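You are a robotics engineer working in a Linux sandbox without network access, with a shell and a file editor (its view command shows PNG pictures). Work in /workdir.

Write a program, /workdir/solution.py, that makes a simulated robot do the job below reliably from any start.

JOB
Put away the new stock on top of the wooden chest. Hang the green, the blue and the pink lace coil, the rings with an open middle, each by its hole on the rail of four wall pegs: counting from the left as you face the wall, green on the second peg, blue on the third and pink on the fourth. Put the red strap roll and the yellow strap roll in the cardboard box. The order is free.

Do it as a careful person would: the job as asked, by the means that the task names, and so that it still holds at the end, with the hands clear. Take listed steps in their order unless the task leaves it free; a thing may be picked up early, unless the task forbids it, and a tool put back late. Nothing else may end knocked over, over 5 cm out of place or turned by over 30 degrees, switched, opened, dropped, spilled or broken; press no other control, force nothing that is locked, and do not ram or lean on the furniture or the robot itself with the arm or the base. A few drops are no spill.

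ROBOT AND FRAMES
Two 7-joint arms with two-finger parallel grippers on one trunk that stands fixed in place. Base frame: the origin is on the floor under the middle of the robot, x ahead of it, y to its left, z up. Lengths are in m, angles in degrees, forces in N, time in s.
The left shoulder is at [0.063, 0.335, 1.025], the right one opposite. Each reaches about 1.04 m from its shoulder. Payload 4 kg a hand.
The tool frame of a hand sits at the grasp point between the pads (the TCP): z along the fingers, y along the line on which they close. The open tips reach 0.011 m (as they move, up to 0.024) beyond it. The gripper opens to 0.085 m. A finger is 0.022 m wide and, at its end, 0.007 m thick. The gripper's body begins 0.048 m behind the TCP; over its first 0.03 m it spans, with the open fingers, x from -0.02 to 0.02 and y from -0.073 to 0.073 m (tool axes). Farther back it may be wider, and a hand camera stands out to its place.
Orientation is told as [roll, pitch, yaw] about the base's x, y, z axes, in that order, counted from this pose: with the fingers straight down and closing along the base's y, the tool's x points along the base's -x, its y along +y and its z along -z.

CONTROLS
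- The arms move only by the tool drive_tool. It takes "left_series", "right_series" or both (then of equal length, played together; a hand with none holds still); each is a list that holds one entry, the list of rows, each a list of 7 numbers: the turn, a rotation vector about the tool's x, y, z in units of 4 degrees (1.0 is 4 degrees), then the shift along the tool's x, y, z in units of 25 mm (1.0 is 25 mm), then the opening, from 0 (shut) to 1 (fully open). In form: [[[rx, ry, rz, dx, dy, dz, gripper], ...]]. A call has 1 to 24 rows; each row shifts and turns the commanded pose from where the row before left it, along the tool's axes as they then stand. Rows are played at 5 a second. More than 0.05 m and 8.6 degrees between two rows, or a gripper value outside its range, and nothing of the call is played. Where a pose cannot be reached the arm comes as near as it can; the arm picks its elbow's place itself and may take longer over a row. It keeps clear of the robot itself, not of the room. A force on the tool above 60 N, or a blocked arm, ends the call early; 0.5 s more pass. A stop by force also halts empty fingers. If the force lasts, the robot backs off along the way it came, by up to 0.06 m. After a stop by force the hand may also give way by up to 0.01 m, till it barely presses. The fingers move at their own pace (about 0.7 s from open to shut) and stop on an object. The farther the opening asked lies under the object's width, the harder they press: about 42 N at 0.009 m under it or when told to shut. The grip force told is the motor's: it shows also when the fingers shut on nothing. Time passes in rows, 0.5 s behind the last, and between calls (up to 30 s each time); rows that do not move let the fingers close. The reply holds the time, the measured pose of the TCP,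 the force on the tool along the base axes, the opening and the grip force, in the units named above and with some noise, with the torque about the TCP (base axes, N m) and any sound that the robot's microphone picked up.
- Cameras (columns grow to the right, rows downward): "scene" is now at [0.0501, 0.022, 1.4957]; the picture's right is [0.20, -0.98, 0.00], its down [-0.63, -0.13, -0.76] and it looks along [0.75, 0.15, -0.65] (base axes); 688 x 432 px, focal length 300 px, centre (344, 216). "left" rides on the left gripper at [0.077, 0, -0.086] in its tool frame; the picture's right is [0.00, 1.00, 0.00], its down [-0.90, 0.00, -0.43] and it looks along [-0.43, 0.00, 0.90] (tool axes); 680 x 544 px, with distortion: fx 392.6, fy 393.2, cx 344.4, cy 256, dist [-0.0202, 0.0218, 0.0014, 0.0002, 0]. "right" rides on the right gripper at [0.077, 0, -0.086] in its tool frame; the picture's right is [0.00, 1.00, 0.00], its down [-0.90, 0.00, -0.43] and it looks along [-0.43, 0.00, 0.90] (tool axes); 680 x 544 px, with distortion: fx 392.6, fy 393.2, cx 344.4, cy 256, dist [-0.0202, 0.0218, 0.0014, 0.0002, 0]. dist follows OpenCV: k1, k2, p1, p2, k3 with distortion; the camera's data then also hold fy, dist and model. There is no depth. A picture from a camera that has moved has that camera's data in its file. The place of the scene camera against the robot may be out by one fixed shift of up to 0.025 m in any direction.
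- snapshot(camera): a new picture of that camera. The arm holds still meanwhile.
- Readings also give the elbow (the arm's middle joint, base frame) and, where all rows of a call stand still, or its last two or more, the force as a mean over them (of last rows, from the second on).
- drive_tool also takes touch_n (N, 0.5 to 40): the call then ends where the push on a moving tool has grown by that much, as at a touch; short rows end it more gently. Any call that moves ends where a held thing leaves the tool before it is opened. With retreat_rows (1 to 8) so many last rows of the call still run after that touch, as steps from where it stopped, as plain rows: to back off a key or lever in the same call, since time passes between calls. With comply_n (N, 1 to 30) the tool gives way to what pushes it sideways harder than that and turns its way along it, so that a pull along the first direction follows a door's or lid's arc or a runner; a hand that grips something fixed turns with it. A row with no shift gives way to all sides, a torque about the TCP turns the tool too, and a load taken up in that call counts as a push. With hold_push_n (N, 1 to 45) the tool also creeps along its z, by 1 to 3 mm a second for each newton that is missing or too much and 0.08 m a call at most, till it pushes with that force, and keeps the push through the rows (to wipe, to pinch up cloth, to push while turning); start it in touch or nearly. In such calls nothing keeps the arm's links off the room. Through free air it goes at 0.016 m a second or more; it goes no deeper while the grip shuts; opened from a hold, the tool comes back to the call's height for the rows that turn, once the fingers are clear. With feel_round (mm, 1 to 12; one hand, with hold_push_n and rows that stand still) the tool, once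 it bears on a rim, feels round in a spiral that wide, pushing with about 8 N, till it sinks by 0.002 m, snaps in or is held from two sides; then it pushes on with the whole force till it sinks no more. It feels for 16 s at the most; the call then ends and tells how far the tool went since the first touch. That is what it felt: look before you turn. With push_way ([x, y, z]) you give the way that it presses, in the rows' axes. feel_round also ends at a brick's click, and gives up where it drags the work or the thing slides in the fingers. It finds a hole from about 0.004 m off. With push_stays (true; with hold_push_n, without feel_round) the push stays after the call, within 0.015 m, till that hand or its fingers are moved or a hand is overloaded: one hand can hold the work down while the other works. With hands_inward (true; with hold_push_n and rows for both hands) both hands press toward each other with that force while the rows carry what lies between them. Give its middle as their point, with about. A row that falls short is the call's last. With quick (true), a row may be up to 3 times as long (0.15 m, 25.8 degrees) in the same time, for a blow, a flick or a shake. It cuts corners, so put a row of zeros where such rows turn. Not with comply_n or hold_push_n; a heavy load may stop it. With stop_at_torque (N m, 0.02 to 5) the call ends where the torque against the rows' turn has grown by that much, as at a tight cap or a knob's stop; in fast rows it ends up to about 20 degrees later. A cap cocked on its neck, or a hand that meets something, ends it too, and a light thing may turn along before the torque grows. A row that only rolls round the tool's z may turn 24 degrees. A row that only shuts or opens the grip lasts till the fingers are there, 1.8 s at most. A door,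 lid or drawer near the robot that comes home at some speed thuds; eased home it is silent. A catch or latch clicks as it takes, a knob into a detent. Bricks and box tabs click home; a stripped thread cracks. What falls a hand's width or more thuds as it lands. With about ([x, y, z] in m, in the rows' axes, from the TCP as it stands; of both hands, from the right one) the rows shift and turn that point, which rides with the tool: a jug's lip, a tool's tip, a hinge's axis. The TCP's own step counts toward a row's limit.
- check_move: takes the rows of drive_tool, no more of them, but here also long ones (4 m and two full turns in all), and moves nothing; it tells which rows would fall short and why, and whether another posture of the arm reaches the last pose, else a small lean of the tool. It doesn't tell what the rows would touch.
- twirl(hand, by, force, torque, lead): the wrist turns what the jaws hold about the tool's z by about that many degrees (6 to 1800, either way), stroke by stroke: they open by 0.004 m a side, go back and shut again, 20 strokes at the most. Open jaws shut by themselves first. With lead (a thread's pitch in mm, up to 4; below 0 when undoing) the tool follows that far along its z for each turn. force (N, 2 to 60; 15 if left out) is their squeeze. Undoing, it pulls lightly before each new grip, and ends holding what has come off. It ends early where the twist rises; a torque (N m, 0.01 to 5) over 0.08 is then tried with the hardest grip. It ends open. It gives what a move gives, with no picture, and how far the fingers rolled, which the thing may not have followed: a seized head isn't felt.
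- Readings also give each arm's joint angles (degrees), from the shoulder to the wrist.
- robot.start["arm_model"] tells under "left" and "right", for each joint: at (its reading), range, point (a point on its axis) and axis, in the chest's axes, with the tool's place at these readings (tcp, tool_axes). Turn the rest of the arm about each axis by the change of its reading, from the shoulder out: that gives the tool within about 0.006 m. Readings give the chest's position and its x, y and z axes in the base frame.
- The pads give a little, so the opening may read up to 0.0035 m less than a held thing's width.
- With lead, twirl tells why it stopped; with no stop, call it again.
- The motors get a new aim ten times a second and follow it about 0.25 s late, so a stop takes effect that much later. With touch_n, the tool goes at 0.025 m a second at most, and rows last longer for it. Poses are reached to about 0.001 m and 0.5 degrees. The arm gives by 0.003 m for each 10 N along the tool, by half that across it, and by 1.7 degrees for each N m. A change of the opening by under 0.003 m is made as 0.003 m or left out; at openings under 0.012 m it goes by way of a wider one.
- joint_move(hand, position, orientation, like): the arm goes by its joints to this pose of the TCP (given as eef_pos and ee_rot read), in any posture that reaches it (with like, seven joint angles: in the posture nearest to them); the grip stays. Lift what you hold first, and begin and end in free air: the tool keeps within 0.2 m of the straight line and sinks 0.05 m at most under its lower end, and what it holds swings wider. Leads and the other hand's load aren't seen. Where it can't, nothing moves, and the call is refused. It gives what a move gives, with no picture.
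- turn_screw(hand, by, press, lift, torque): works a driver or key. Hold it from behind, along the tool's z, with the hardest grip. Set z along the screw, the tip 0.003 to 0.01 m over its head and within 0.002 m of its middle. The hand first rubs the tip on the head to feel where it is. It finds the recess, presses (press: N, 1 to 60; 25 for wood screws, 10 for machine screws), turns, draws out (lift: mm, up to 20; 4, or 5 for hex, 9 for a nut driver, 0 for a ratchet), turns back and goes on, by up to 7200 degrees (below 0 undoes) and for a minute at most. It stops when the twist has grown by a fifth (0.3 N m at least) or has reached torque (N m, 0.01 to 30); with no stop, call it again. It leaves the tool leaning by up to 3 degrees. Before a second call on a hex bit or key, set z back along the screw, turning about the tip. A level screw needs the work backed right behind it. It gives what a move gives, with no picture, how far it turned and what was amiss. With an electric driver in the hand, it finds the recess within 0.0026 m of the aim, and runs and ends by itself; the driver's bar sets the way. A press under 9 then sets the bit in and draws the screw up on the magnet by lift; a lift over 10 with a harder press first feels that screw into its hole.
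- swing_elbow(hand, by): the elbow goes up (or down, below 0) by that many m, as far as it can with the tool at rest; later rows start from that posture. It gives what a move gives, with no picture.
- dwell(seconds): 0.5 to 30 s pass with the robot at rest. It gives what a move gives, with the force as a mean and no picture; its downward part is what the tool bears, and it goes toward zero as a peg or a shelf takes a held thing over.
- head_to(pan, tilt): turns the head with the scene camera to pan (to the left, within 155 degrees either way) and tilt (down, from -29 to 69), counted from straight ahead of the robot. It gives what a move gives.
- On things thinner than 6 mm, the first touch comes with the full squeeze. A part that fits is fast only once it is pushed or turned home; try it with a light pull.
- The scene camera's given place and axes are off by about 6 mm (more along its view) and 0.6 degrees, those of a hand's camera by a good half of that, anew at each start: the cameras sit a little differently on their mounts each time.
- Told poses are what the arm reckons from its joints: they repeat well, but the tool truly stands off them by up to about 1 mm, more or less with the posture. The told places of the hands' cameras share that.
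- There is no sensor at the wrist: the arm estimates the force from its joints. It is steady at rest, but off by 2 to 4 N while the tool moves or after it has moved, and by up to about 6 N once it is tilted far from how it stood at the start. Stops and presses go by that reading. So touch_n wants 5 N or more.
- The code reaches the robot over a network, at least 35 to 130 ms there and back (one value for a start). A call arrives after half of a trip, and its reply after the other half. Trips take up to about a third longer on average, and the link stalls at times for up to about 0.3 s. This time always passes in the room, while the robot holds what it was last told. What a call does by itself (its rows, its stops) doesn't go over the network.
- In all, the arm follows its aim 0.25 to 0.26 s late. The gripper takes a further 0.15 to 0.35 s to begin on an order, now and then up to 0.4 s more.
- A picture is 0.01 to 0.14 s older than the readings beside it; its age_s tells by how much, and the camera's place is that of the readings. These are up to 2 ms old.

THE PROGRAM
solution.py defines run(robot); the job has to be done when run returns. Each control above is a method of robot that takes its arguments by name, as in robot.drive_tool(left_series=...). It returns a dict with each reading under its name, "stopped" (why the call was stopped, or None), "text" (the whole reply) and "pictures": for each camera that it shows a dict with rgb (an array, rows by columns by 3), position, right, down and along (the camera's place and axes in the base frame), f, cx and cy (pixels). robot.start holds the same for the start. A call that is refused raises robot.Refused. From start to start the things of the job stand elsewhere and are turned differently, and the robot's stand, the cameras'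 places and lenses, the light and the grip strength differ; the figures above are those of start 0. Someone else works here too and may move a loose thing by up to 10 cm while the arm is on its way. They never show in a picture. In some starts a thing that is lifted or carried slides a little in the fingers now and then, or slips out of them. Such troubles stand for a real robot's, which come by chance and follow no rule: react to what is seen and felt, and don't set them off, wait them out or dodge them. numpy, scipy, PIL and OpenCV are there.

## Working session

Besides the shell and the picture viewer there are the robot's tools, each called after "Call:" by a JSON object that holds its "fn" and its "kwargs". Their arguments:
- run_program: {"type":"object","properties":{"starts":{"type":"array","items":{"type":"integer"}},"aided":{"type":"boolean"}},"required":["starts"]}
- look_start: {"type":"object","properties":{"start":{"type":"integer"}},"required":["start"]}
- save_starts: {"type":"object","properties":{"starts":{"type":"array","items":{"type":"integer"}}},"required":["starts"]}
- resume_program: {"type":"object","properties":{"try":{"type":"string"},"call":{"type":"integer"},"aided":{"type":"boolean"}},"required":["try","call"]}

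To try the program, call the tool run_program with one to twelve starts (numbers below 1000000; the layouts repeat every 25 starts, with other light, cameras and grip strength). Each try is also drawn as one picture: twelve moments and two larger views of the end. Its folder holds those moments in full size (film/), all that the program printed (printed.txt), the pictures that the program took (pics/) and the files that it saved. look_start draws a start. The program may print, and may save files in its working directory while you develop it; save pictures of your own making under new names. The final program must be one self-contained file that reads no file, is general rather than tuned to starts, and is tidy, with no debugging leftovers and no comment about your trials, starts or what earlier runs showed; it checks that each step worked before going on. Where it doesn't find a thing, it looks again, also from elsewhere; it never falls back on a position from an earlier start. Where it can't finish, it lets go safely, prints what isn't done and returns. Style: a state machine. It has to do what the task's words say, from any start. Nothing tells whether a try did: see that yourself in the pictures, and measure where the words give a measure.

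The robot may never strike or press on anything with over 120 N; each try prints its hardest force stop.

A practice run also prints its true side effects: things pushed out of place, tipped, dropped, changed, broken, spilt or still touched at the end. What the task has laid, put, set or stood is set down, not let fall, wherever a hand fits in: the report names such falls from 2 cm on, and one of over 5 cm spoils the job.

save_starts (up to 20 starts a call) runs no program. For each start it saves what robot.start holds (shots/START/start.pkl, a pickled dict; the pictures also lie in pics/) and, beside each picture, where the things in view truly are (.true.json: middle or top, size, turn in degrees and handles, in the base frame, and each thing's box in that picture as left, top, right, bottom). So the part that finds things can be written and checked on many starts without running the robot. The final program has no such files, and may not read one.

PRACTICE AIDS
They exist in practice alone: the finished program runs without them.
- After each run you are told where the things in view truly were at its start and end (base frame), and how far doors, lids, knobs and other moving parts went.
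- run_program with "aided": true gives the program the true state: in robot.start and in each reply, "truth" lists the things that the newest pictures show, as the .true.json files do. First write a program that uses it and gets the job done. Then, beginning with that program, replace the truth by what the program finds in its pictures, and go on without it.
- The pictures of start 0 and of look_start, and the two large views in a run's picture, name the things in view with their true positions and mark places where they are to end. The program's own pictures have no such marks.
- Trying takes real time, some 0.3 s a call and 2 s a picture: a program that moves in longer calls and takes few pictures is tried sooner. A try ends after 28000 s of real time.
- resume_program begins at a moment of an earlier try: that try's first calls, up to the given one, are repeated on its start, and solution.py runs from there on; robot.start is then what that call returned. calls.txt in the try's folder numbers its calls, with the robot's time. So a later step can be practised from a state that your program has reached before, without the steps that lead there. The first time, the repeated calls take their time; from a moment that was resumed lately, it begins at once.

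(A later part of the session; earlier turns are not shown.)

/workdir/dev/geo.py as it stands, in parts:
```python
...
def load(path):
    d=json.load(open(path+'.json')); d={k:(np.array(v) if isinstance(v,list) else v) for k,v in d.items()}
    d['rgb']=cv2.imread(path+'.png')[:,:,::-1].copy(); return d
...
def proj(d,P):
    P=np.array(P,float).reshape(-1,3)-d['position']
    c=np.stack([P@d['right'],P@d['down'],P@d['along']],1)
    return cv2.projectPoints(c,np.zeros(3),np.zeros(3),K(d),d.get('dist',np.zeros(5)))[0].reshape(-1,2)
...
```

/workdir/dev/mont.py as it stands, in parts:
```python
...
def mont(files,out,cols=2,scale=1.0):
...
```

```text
JM err 0.0005 0.30 right 48.6 [0.4815, -0.0767, 1.003] [0.2, 20.2, -148.8] q [30.2, 14.2, -0.8, 102.1, 0.4, 43.6, 0.0] el [0.152, -0.2829, 1.4329] F [-1.5, -0.2, -0.6] gap 0.0853 0.0 None
like [ 15.6   4.7   0.  113.7  -0.   41.6   0. ]
JM err 0.0001 0.20 right 50.4 [0.4614, -0.2179, 1.0035] [0.0, 20.2, -164.4] q [20.2, 4.5, 5.3, 114.1, -1.0, 41.3, 1.2] el [0.093, -0.324, 1.4439] F [0.0, 0.5, 0.9] gap 0.0853 0.1 None
like [23.1 48.7  0.  43.1  0.  68.2 -0. ]
JM err 0.0005 0.23 right 54.4 [0.7367, -0.0407, 1.0011] [0.1, 19.8, -156.9] q [22.9, 48.9, -0.6, 42.8, 0.6, 68.5, -0.3] el [0.3541, -0.2118, 1.3009] F [-0.7, -0.2, 0.0] gap 0.0853 0.0 None
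like [ 0.1 45.9  0.  48.6  0.  65.5 -0. ]
JM err 0.0664 12.00 right 56.4 [0.7806, -0.262, 0.996] [11.7, 18.2, -171.7] q [12.8, 48.2, 6.7, 45.7, 7.4, 68.4, -4.3] el [0.368, -0.266, 1.3049] F [5.8, 54.7, -11.0] gap 0.0853 0.1 None
like [  0.  -13.3   0.  108.6  -0.   74.6  -0. ]
JM err 0.4611 18.85 right 57.6 [0.7757, -0.2761, 0.9947] [17.8, 15.6, -171.2] q [15.2, 50.2, 8.9, 42.6, 11.8, 73.0, -6.0] el [0.374, -0.2513, 1.2931] F [0.3, -0.2, -0.9] gap 0.0853 0.1 stopped (right hand): the force on the tool passed its limit at 62 N (the readings are from after the stop); the commanded pose is now the measured one

start 9: the program ran to its end; ended at 57 s after 30 calls; force stops 0; side effects: none; picture: runs/008_start9/film.png
truly, at the start (base frame, m): lace coil middle [0.612, 0.008, 0.871], turned -173.0 degrees; third coil peg top [0.885, -0.07, 1.162], turned -90.0 degrees; lace coil middle [0.551, 0.1, 0.871], turned 3.0 degrees; second coil peg top [0.885, 0.09, 1.162], turned -90.0 degrees; lace coil middle [0.575, -0.247, 0.871], turned 155.0 degrees; fourth coil peg top [0.885, -0.23, 1.162], turned -90.0 degrees; wide strap roll middle [0.832, 0.113, 0.869], turned 6.0 degrees; order box middle [0.698, 0.336, 0.885], turned 15.0 degrees; wide strap roll middle [0.722, 0.129, 0.869], turned 78.0 degrees
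truly, at the end (base frame, m): lace coil middle [0.612, 0.008, 0.871], turned -173.0 degrees; third coil peg top [0.885, -0.07, 1.162], turned -90.0 degrees; lace coil middle [0.551, 0.1, 0.871], turned 3.0 degrees; second coil peg top [0.885, 0.09, 1.162], turned -90.0 degrees; lace coil middle [0.575, -0.247, 0.871], turned 155.0 degrees; fourth coil peg top [0.885, -0.23, 1.162], turned -90.0 degrees; wide strap roll middle [0.832, 0.113, 0.869], turned 6.0 degrees; order box middle [0.698, 0.336, 0.885], turned 15.0 degrees; wide strap roll middle [0.722, 0.129, 0.869], turned 78.0 degrees; small spray bottle middle [0.05, -0.55, 0.872], turned 0.0 degrees
truly, parts that move: top stock chest drawer slides from 0 (shut) to 343 (open) mm: 0 at the start, 0 to 0 on the way, 0 at the end
8  36.2 -42.3]
JM err 0.0007 0.21 left 28.0 [0.6498, 0.0488, 1.3561] [-0.2, 67.8, 167.8] q [35.8, 9.3, 0.6, 74.7, 38.1, 36.3, -41.5] el [0.1181, 0.2949, 1.44] F [-1.4, 1.4, 1.5] gap 0.0853 0.0 None
like [30.3 25.8  0.  84.6  0.  49.7 -0. ]
JM err 0.0006 0.15 left 31.1 [0.5642, 0.0365, 1.0036] [0.1, 20.0, 149.9] q [29.0, 25.8, -1.5, 84.6, 0.9, 49.6, -0.6] el [0.222, 0.2459, 1.4039] F [-1.0, 0.4, 1.9] gap 0.0853 0.1 None
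like [ 25.1  13.6   0.  102.7   0.   43.7   0. ]
JM err 0.0009 0.20 left 32.9 [0.5001, 0.1241, 1.0039] [0.0, 20.2, 154.9] q [24.4, 13.4, -0.5, 102.9, 0.1, 43.4, 0.1] el [0.151, 0.2941, 1.4339] F [-1.6, -0.7, 2.1] gap 0.0853 0.0 None
like [15.7 50.8  0.  38.8  0.  70.4 -0. ]
JM err 0.0006 0.19 left 36.6 [0.7788, 0.1284, 1.0012] [-0.1, 20.0, 164.1] q [15.7, 50.9, 0.4, 38.7, -0.4, 70.4, 0.5] el [0.376, 0.2469, 1.29] F [-3.7, -1.4, 1.1] gap 0.0853 0.2 None
like [-0.5 21.9  0.  69.3 -0.  68.8  0. ]
JM err 0.0008 0.16 left 39.1 [0.6368, 0.3356, 1.118] [0.1, 19.9, -179.5] q [-0.2, 21.9, 1.0, 69.3, -0.8, 68.9, 0.7] el [0.2171, 0.3359, 1.4149] F [-0.6, -0.1, 0.8] gap 0.0853 0.0 None
like [16.9 32.8  0.  73.  -0.  54.2  0. ]
JM err 0.0010 0.14 left 41.6 [0.6688, 0.1459, 1.0022] [0.1, 19.9, 163.1] q [16.1, 32.9, -0.9, 72.9, 0.4, 54.4, 0.0] el [0.2812, 0.2721, 1.378] F [-0.6, 1.2, 2.5] gap 0.0853 0.1 None
like [ -0.  -13.3   0.  108.6   0.   74.6   0. ]
JM err 0.0009 0.25 left 45.4 [0.3307, 0.3302, 1.1005] [0.1, 10.2, 179.9] q [0.5, -13.4, 0.8, 108.7, 0.1, 74.5, 0.3] el [-0.037, 0.336, 1.4339] F [-0.3, 0.3, 2.5] gap 0.0853 0.0 None
like [16.4  1.2  0.  83.8  8.9 27.3 -9.6]
JM err 0.0009 0.30 right 48.6 [0.6502, -0.1788, 1.3569] [0.6, 67.8, -167.4] q [7.5, 1.6, -9.1, 83.3, 9.5, 27.7, -9.7] el [0.071, -0.3341, 1.4451] F [-1.7, -1.2, 0.0] gap 0.0853 0.0 None
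like [ 37.9  10.9   0.   72.8  41.2  38.  -44.9]
JM err 0.0004 0.34 right 51.3 [0.6497, -0.0292, 1.3561] [0.3, 67.7, -167.6] q [35.1, 11.1, -3.4, 72.4, 41.7, 38.7, -44.6] el [0.129, -0.288, 1.4381] F [-1.7, -2.3, -0.3] gap 0.0853 0.1 None
like [  9.2  11.    0.  106.1  -0.   42.9   0. ]
JM err 0.0004 0.26 right 54.5 [0.5199, -0.2561, 1.0034] [0.2, 20.0, -170.6] q [7.0, 11.1, -2.4, 106.1, 0.9, 42.8, -0.5] el [0.1411, -0.3249, 1.438] F [-0.9, -0.1, 1.1] gap 0.0853 0.0 None
like [  0.  -13.3   0.  108.6  -0.   74.6  -0. ]
JM err 0.0007 0.49 right 57.1 [0.3293, -0.3299, 1.1001] [-0.3, 10.3, -179.8] q [1.5, -13.6, 1.7, 108.9, 0.1, 74.4, 0.3] el [-0.039, -0.338, 1.434] F [-0.8, 0.0, 0.0] gap 0.0853 0.0 None

start 10: the program ran to its end; ended at 58 s after 30 calls; force stops 0; side effects: none; picture: runs/008_start10/film.png
truly, at the start (base frame, m): lace coil middle [0.605, -0.054, 0.871], turned -171.0 degrees; third coil peg top [0.935, -0.07, 1.162], turned -90.0 degrees; lace coil middle [0.638, 0.195, 0.871], turned -160.0 degrees; second coil peg top [0.935, 0.09, 1.162], turned -90.0 degrees; lace coil middle [0.619, -0.191, 0.871], turned -34.0 degrees; fourth coil peg top [0.935, -0.23, 1.162], turned -90.0 degrees; wide strap roll middle [0.677, 0.336, 0.869], turned -77.0 degrees; order box middle [0.863, 0.306, 0.885], turned -8.0 degrees; wide strap roll middle [0.814, -0.012, 0.869], turned -98.0 degrees
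truly, at the end (base frame, m): lace coil middle [0.605, -0.054, 0.871], turned -171.0 degrees; third coil peg top [0.935, -0.07, 1.162], turned -90.0 degrees; lace coil middle [0.638, 0.195, 0.871], turned -160.0 degrees; second coil peg top [0.935, 0.09, 1.162], turned -90.0 degrees; lace coil middle [0.619, -0.191, 0.871], turned -34.0 degrees; fourth coil peg top [0.935, -0.23, 1.162], turned -90.0 degrees; wide strap roll middle [0.677, 0.336, 0.869], turned -77.0 degrees; order box middle [0.863, 0.306, 0.885], turned -8.0 degrees; wide strap roll middle [0.814, -0.012, 0.869], turned -98.0 degrees; small spray bottle middle [0.1, -0.55, 0.872], turned 0.0 degrees
truly, parts that move: top stock chest drawer slides from 0 (shut) to 343 (open) mm: 0 at the start, 0 to 0 on the way, 0 at the end
6  35.3 -35.1]
JM err 0.0007 0.10 left 28.8 [0.7001, 0.0495, 1.3558] [0.0, 68.1, 168.0] q [31.8, 15.1, 0.6, 67.5, 32.4, 34.8, -35.1] el [0.156, 0.2771, 1.4311] F [-1.8, -0.5, -0.7] gap 0.0851 0.1 None
like [13.1 20.   0.  93.5  0.  46.4 -0. ]
JM err 0.0005 0.13 left 31.6 [0.5839, 0.2078, 1.0031] [0.1, 20.0, 166.8] q [12.4, 20.1, -0.6, 93.6, 0.0, 46.4, 0.2] el [0.2019, 0.304, 1.4199] F [-1.2, -0.3, 0.2] gap 0.0851 0.1 None
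like [-0.6 23.1  0.  89.2 -0.  47.7  0. ]
JM err 0.0010 0.25 left 33.4 [0.6223, 0.3361, 1.0016] [0.0, 19.8, -179.6] q [-0.6, 23.2, 0.3, 88.9, -0.3, 48.0, 0.6] el [0.2259, 0.3369, 1.4109] F [-1.6, -0.3, -0.8] gap 0.0851 0.1 None
like [ 1.7 33.8  0.  56.7  0.  59.5 -0. ]
JM err 0.0011 0.40 left 35.9 [0.7629, 0.3081, 1.1027] [-0.3, 29.7, 178.2] q [2.0, 34.0, 0.5, 56.3, 0.0, 60.0, 0.0] el [0.2959, 0.3268, 1.373] F [-1.4, 0.5, -1.4] gap 0.0851 0.1 None
like [ -0.  -13.3   0.  108.6   0.   74.6   0. ]
JM err 0.0008 0.32 left 39.2 [0.3293, 0.3304, 1.1] [0.1, 10.3, -180.0] q [-0.8, -13.6, -0.2, 108.9, -0.3, 74.4, 0.7] el [-0.039, 0.334, 1.4339] F [-1.4, 0.1, 0.2] gap 0.0851 0.1 None
like [14.2  7.9  0.  76.5  4.4 27.7 -4.7]
JM err 0.0004 0.17 right 42.4 [0.7001, -0.1796, 1.3566] [0.3, 68.1, -167.8] q [14.0, 7.9, 0.0, 76.5, 4.4, 27.6, -4.6] el [0.117, -0.3212, 1.4421] F [-3.0, -3.7, 1.0] gap 0.0851 0.0 None
like [ 33.9  16.8   0.   65.   35.   37.  -37.7]
JM err 0.0008 0.29 right 45.2 [0.7003, -0.029, 1.3559] [0.6, 67.9, -167.6] q [35.1, 16.8, 2.0, 64.9, 33.8, 36.9, -36.8] el [0.163, -0.2641, 1.4271] F [-2.6, -5.0, 0.6] gap 0.0851 0.0 None
like [26.9 22.2  0.  90.2  0.  47.6  0. ]
JM err 0.0008 0.10 right 48.1 [0.5548, -0.0792, 1.0032] [-0.1, 20.0, -153.2] q [26.3, 22.2, -0.5, 90.4, 0.1, 47.4, 0.0] el [0.205, -0.2649, 1.415] F [-2.6, -1.3, 1.7] gap 0.0851 0.1 None
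like [14.  17.8  0.  96.8  0.  45.4  0. ]
JM err 0.0003 0.14 right 49.7 [0.5649, -0.2045, 1.0036] [-0.1, 20.1, -166.1] q [13.4, 17.7, -0.4, 96.9, 0.0, 45.3, 0.2] el [0.1861, -0.3059, 1.4259] F [-1.0, -1.0, 1.4] gap 0.0851 0.1 None
like [22.9 54.8  0.  30.7 -0.  74.5  0. ]
JM err 0.0009 0.14 right 53.6 [0.7623, -0.0334, 1.0008] [0.1, 20.0, -157.0] q [22.5, 54.7, -1.2, 31.0, 1.1, 74.4, -0.2] el [0.379, -0.203, 1.268] F [-1.4, -2.1, 1.9] gap 0.0851 0.0 None
like [  0.  -13.3   0.  108.6  -0.   74.6  -0. ]
JM err 0.0009 0.36 right 58.1 [0.3294, -0.3301, 1.1006] [0.0, 10.3, -179.8] q [0.0, -13.6, 0.3, 108.8, 0.0, 74.4, 0.5] el [-0.039, -0.3351, 1.4339] F [-0.4, -1.2, 1.3] gap 0.0851 0.1 None

start 11: the program ran to its end; ended at 59 s after 30 calls; force stops 0; side effects: none; picture: runs/008_start11/film.png
truly, at the start (base frame, m): lace coil middle [0.571, -0.01, 0.871], turned 102.0 degrees; third coil peg top [0.885, -0.07, 1.162], turned -90.0 degrees; lace coil middle [0.549, 0.182, 0.871], turned 110.0 degrees; second coil peg top [0.885, 0.09, 1.162], turned -90.0 degrees; lace coil middle [0.537, -0.185, 0.871], turned 88.0 degrees; fourth coil peg top [0.885, -0.23, 1.162], turned -90.0 degrees; wide strap roll middle [0.866, 0.029, 0.869], turned 4.0 degrees; order box middle [0.806, 0.327, 0.885], turned -155.0 degrees; wide strap roll middle [0.87, -0.098, 0.869], turned 145.0 degrees
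truly, at the end (base frame, m): lace coil middle [0.571, -0.01, 0.871], turned 102.0 degrees; third coil peg top [0.885, -0.07, 1.162], turned -90.0 degrees; lace coil middle [0.549, 0.182, 0.871], turned 110.0 degrees; second coil peg top [0.885, 0.09, 1.162], turned -90.0 degrees; lace coil middle [0.537, -0.185, 0.871], turned 88.0 degrees; fourth coil peg top [0.885, -0.23, 1.162], turned -90.0 degrees; wide strap roll middle [0.866, 0.029, 0.869], turned 4.0 degrees; order box middle [0.806, 0.327, 0.885], turned -155.0 degrees; wide strap roll middle [0.87, -0.098, 0.869], turned 145.0 degrees; small spray bottle middle [0.05, -0.55, 0.872], turned 0.0 degrees
truly, parts that move: top stock chest drawer slides from 0 (shut) to 343 (open) mm: 0 at the start, 0 to 0 on the way, 0 at the end
36.2 -42.3]
JM err 0.0008 0.42 left 28.1 [0.6502, 0.0492, 1.357] [0.2, 67.7, 167.9] q [35.2, 9.3, 0.0, 74.4, 37.4, 36.3, -40.8] el [0.1192, 0.2949, 1.44] F [-0.1, 4.2, 1.2] gap 0.0852 0.1 None
like [ 16.8   9.7   0.  107.8  -0.   42.5   0. ]
JM err 0.0006 0.17 left 31.2 [0.4957, 0.1983, 1.0041] [0.0, 20.1, 163.3] q [15.7, 9.6, -1.1, 107.9, 0.3, 42.4, -0.2] el [0.129, 0.3159, 1.44] F [0.8, 2.8, 0.7] gap 0.0852 0.0 None
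like [20.5 48.8  0.  49.2  0.  52.  -0. ]
JM err 0.0003 0.25 left 34.7 [0.7934, 0.0563, 0.9901] [0.2, 30.0, 159.8] q [19.9, 48.8, -1.0, 49.2, 0.8, 51.9, -0.5] el [0.36, 0.2268, 1.3019] F [-0.9, 3.4, 0.6] gap 0.0852 0.1 None
like [ 0.2 40.1  0.  38.5 -0.  81.4  0. ]
JM err 0.0006 0.20 left 37.4 [0.7449, 0.3276, 1.1176] [0.2, 20.0, 179.9] q [0.0, 40.0, 0.1, 38.8, -0.3, 81.2, 0.2] el [0.3301, 0.3349, 1.347] F [-1.6, 1.8, 1.4] gap 0.0852 0.0 None
like [ -0.  -13.3   0.  108.6   0.   74.6   0. ]
JM err 0.0003 0.33 left 41.4 [0.3301, 0.3303, 1.1001] [0.1, 10.3, -179.9] q [-2.1, -13.5, -1.2, 108.8, -0.5, 74.3, 1.0] el [-0.038, 0.3319, 1.4339] F [1.7, 1.8, 1.3] gap 0.0852 0.1 None
like [16.4  1.2  0.  83.8  8.9 27.3 -9.6]
JM err 0.0005 0.38 right 44.7 [0.6503, -0.1795, 1.3564] [-0.7, 67.9, -168.9] q [8.4, 1.6, -8.1, 83.5, 9.3, 27.4, -10.0] el [0.0711, -0.334, 1.4449] F [-0.8, -1.0, 2.4] gap 0.0852 0.1 None
like [ 37.9  10.9   0.   72.8  41.2  38.  -44.9]
JM err 0.0006 0.28 right 47.4 [0.6499, -0.029, 1.356] [0.4, 67.8, -167.5] q [35.2, 11.1, -3.1, 72.5, 41.5, 38.5, -44.5] el [0.1292, -0.288, 1.4379] F [0.3, -2.1, 2.2] gap 0.0852 0.0 None
like [32.1 21.2  0.  91.8 -0.  47.   0. ]
JM err 0.0001 0.18 right 50.5 [0.5239, -0.0395, 1.0035] [-0.1, 20.1, -148.1] q [31.6, 21.2, -0.4, 91.8, 0.2, 46.9, -0.2] el [0.192, -0.2549, 1.4169] F [1.1, -0.9, 1.3] gap 0.0852 0.0 None
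like [ 16.9   8.1   0.  109.8  -0.   42.1   0. ]
JM err 0.0003 0.28 right 52.3 [0.4839, -0.2014, 1.0035] [-0.1, 20.2, -163.3] q [17.2, 8.0, 0.6, 110.0, -0.3, 41.9, 0.3] el [0.118, -0.3181, 1.4409] F [-0.6, 0.0, 0.5] gap 0.0852 0.1 None
like [16.  45.8  0.  55.2  0.  49.   0. ]
JM err 0.0010 0.30 right 55.6 [0.7955, -0.1191, 0.9889] [-0.1, 29.9, -163.8] q [16.3, 45.9, 1.3, 55.2, -1.7, 49.1, 1.3] el [0.352, -0.2499, 1.3178] F [-0.7, -0.6, 1.3] gap 0.0852 0.1 None
like [  0.  -13.3   0.  108.6  -0.   74.6  -0. ]
JM err 0.0004 0.13 right 59.1 [0.3299, -0.33, 1.0996] [-0.1, 10.0, 179.9] q [0.4, -13.3, 0.7, 108.8, 0.0, 74.5, 0.1] el [-0.0371, -0.3361, 1.434] F [-0.1, 0.0, 0.8] gap 0.0852 0.0 None
```

```bash
cd /workdir; cat > dev/data.py <<'EOF'
import pickle,glob,cv2,numpy as np
def load_run(path):
    out=pickle.load(open(path+'/data.pkl','rb'))
    for o in out:
        o['pic']['rgb']=cv2.imdecode(o['pic'].pop('jpg'),1)
    return out
def all_runs(): return {i:load_run(f'/workdir/runs/008_start{i}') for i in range(12)}
EOF
python3 - <<'EOF'
import sys; sys.path.insert(0,'dev')
from data import *; from mont import mont
D=all_runs()
bgr=lambda o:o['pic']['rgb'][:,:,::-1].copy()
mont([bgr(o) for i in (3,7) for o in D[i] if o['tag'] in('over','head')]+[bgr([o for o in D[i] if o['tag']=='peg'][k]) for i,k in ((3,0),(7,1),(8,3))],'pics/m0.png',3,0.7)
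mont([bgr(o) for i in range(12) for o in D[i] if 'box' in o['tag']],'pics/m1.png',4,0.55)
EOF
```

```text
(no output)
```

View /workdir/pics/m0.png

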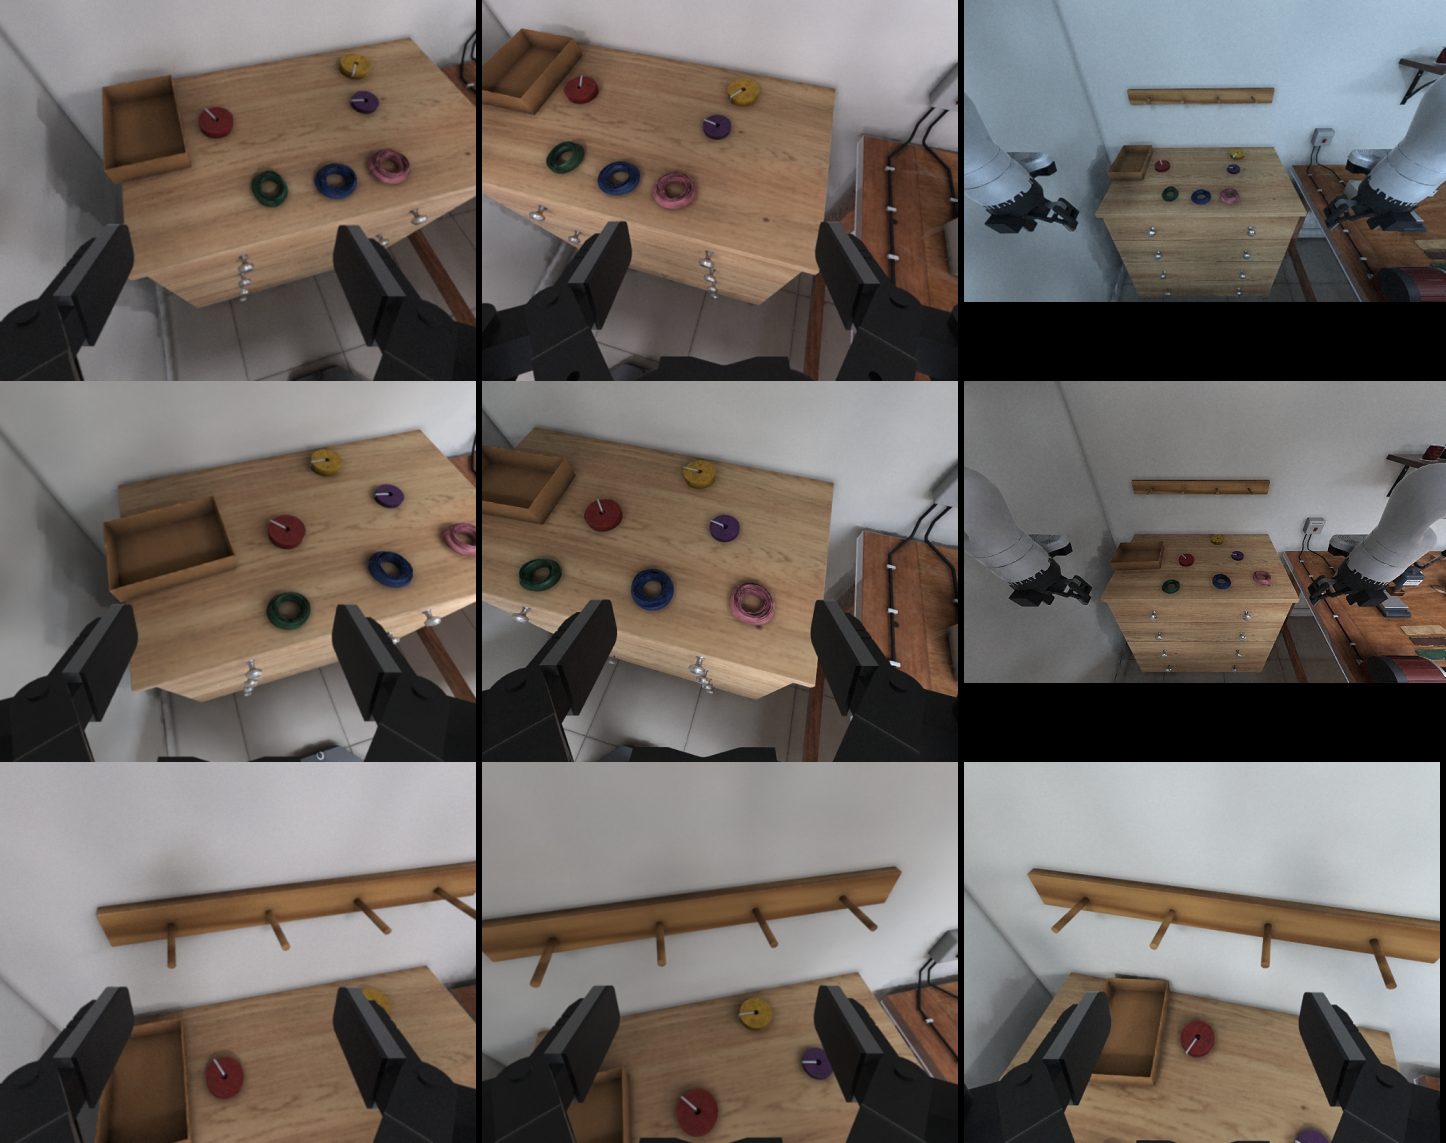

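View /workdir/pics/m1.png

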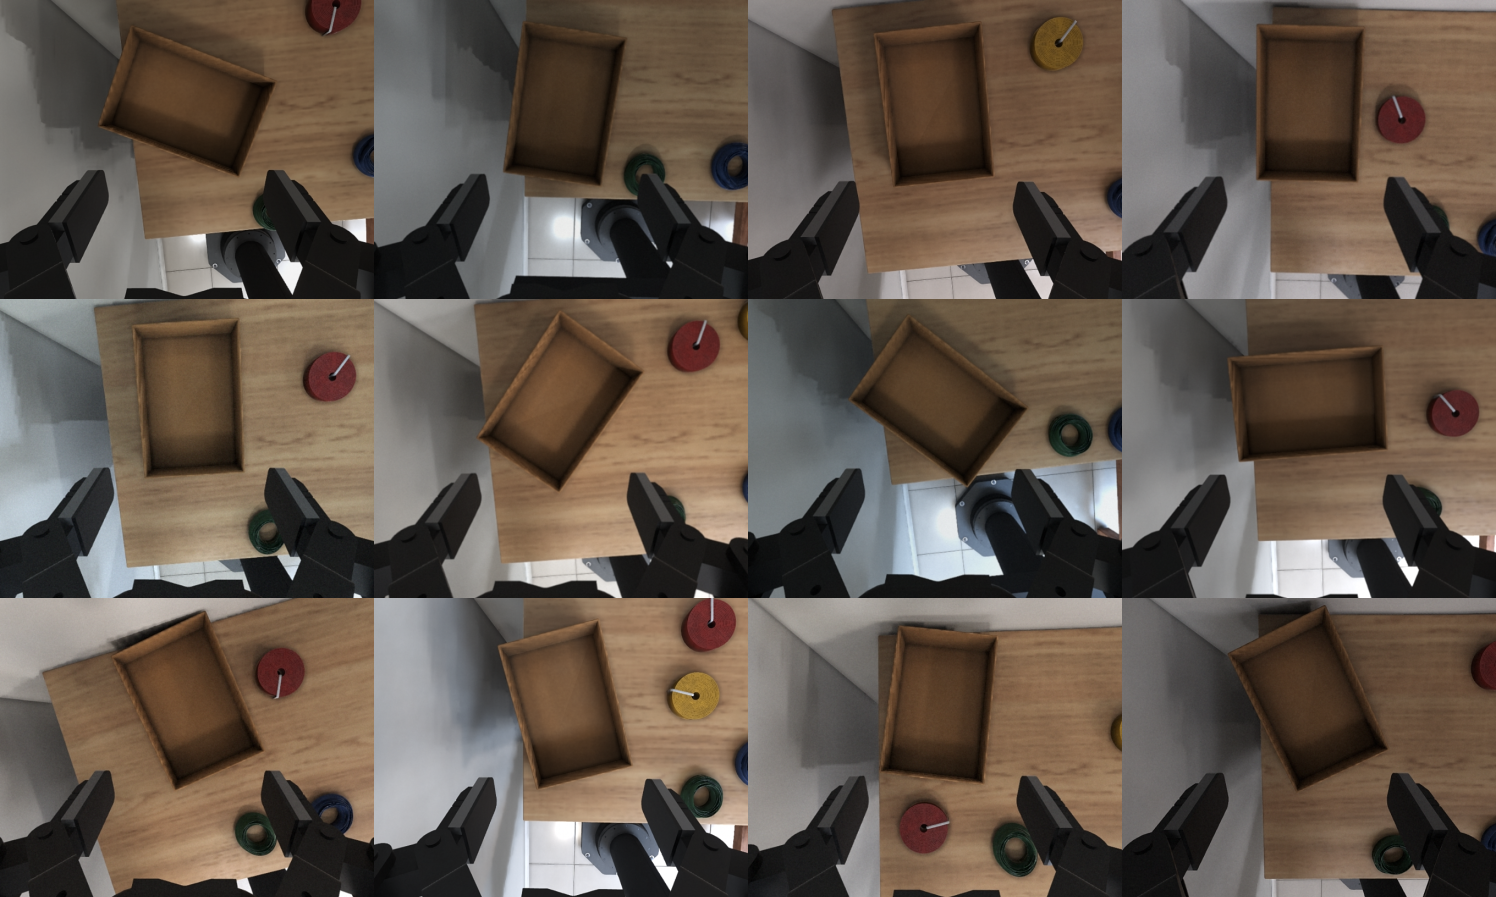

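```bash
cd /workdir; cat >> dev/data.py <<'EOF'
def truth_of(run):
    T=[o for o in run if o['tag']=='head'][0]['truth']; out={}
    rolls=[]
    for t in T:
        if t['name']=='lace coil': out[{0.077:'green',0.084:'blue',0.085:'pink'}[t['size'][0]]]=t
        elif t['name']=='wide strap roll': rolls.append(t)
        elif t['name']=='order box': out['box']=t
        elif 'peg' in t['name']: out[t['name'].split()[0]]=t
    out['red'],out['yellow']=rolls
    for o in run:
        for t in o['truth']:
            if t['name']=='narrow strap roll': out['purple']=t
    return out
EOF
python3 -c "import matplotlib; print(matplotlib.__version__)"; python3 - <<'EOF'
import sys; sys.path.insert(0,'dev')
from data import *; from geo import *
np.set_printoptions(precision=2,suppress=True,linewidth=200)
D=all_runs()
from collections import defaultdict
S=defaultdict(list); W=[]; M=defaultdict(list)
rng=np.random.default_rng(0)
for i,run in D.items():
    T=truth_of(run); wall=T['second']['top'][0]+0.065; yc=T['second']['top'][1]-0.08
    for o in run:
        if o['tag']=='peg': continue
        d=o['pic']; im=cv2.GaussianBlur(d['rgb'].astype(np.float32),(0,0),1.0); L=np.log(im+4)
        F=np.stack([L[...,0]-L[...,1],L[...,1]-L[...,2],L.mean(2)],2)
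        def samp(P):
            uv=np.round(proj(d,P)).astype(int); ok=(uv[:,0]>=0)&(uv[:,0]<im.shape[1])&(uv[:,1]>=0)&(uv[:,1]<(300 if o['cam']!='scene' else 430))
            return F[uv[ok,1],uv[ok,0]]
        P=np.c_[rng.uniform(wall-0.43,wall-0.02,4000),rng.uniform(yc-0.38,yc+0.38,4000),np.full(4000,0.86)]
        for k,t in T.items():
            if 'centre' in t: P=P[np.linalg.norm(P[:,:2]-t['centre'][:2],axis=1)>(0.19 if k=='box' else 0.07)]
        w=samp(P)
        if len(w)<20: continue
        ref=np.median(w,0); W.append(ref); S['wood'].append(w[:200]-ref)
        a=rng.uniform(0,6.28,200)
        for k,t in T.items():
            if 'centre' not in t: continue
            c=np.array(t['centre'])
            if k=='box':
                y=np.radians(t['yaw']); u=rng.uniform(-.1,.1,200); v=rng.uniform(-.065,.065,200)
                P=c+np.c_[u*np.cos(y)-v*np.sin(y),u*np.sin(y)+v*np.cos(y),0*u+0.02]
            else: P=c+np.c_[0.026*np.cos(a),0.026*np.sin(a),0*a+0.005]
            if o['cam']=='scene' and k!='box': continue
            s=samp(P)
            if len(s)>150: S[k].append(s-ref); M[k].append(np.median(s-ref,0))
W=np.array(W); print('wood abs',W.min(0),np.median(W,0),W.max(0))
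img=np.full((800,800,3),255,np.uint8)
col=dict(wood=(120,170,210),box=(20,70,130),green=(0,140,0),blue=(200,0,0),pink=(200,120,255),red=(0,0,220),yellow=(0,200,220),purple=(140,0,120))
for k,v in S.items():
    v=np.vstack(v); print(k,np.percentile(v,[2,50,98],axis=0).T.tolist().__repr__()[:0],*np.percentile(v,[2,50,98],axis=0).T, '| medians',(np.min(M[k],0),np.max(M[k],0)) if k in M else '')
    for x,y,_ in v[rng.integers(0,len(v),4000)]: cv2.circle(img,(int(400+x*260),int(400-y*260)),1,col[k],-1)
for g in np.arange(-1.5,1.6,0.5): cv2.line(img,(int(400+g*260),0),(int(400+g*260),800),(200,200,200)); cv2.line(img,(0,int(400+g*260)),(800,int(400+g*260)),(200,200,200))
cv2.imwrite('pics/m0.png',img)
EOF
```

```text
wood abs [0.09 0.17 4.22] [0.22 0.25 4.65] [0.26 0.31 5.13]
wood  [-0.04  0.    0.04] [-0.03  0.    0.02] [-0.21  0.    0.18] | medians 
blue  [-0.68 -0.5  -0.23] [-0.91 -0.74 -0.49] [-2.13 -1.25 -0.65] | medians (array([-0.58, -0.82, -1.81], dtype=float32), array([-0.38, -0.62, -0.94], dtype=float32))
pink  [0.16 0.27 0.42] [-0.43 -0.37 -0.22] [-1.4  -0.49  0.04] | medians (array([ 0.23, -0.39, -0.69], dtype=float32), array([ 0.3 , -0.33, -0.2 ], dtype=float32))
box  [0.06 0.11 0.15] [0.05 0.11 0.17] [-1.37 -0.64 -0.29] | medians (array([ 0.08,  0.09, -0.8 ], dtype=float32), array([ 0.14,  0.14, -0.42], dtype=float32))
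red  [-0.05  0.64  0.79] [-0.31 -0.25 -0.19] [-1.09 -0.83  0.  ] | medians (array([ 0.5 , -0.29, -0.96], dtype=float32), array([ 0.76, -0.22, -0.61], dtype=float32))
yellow  [-0.1   0.04  0.08] [-0.06  0.57  0.69] [-0.59 -0.32  0.04] | medians (array([ 0.03,  0.52, -0.47], dtype=float32), array([ 0.06,  0.65, -0.2 ], dtype=float32))
purple  [-0.16  0.15  0.24] [-0.85 -0.72 -0.06] [-1.14 -0.68  0.07] | medians (array([ 0.09, -0.82, -0.77], dtype=float32), array([ 0.21, -0.55, -0.51], dtype=float32))
green  [-0.84 -0.64 -0.31] [-0.13 -0.01  0.1 ] [-1.96 -1.21 -0.58] | medians (array([-0.7 , -0.07, -1.56], dtype=float32), array([-0.53,  0.05, -1.03], dtype=float32))Traceback (most recent call last):
  File "<string>", line 1, in <module>
    import matplotlib; print(matplotlib.__version__)
    ^^^^^^^^^^^^^^^^^
ModuleNotFoundError: No module named 'matplotlib'
```

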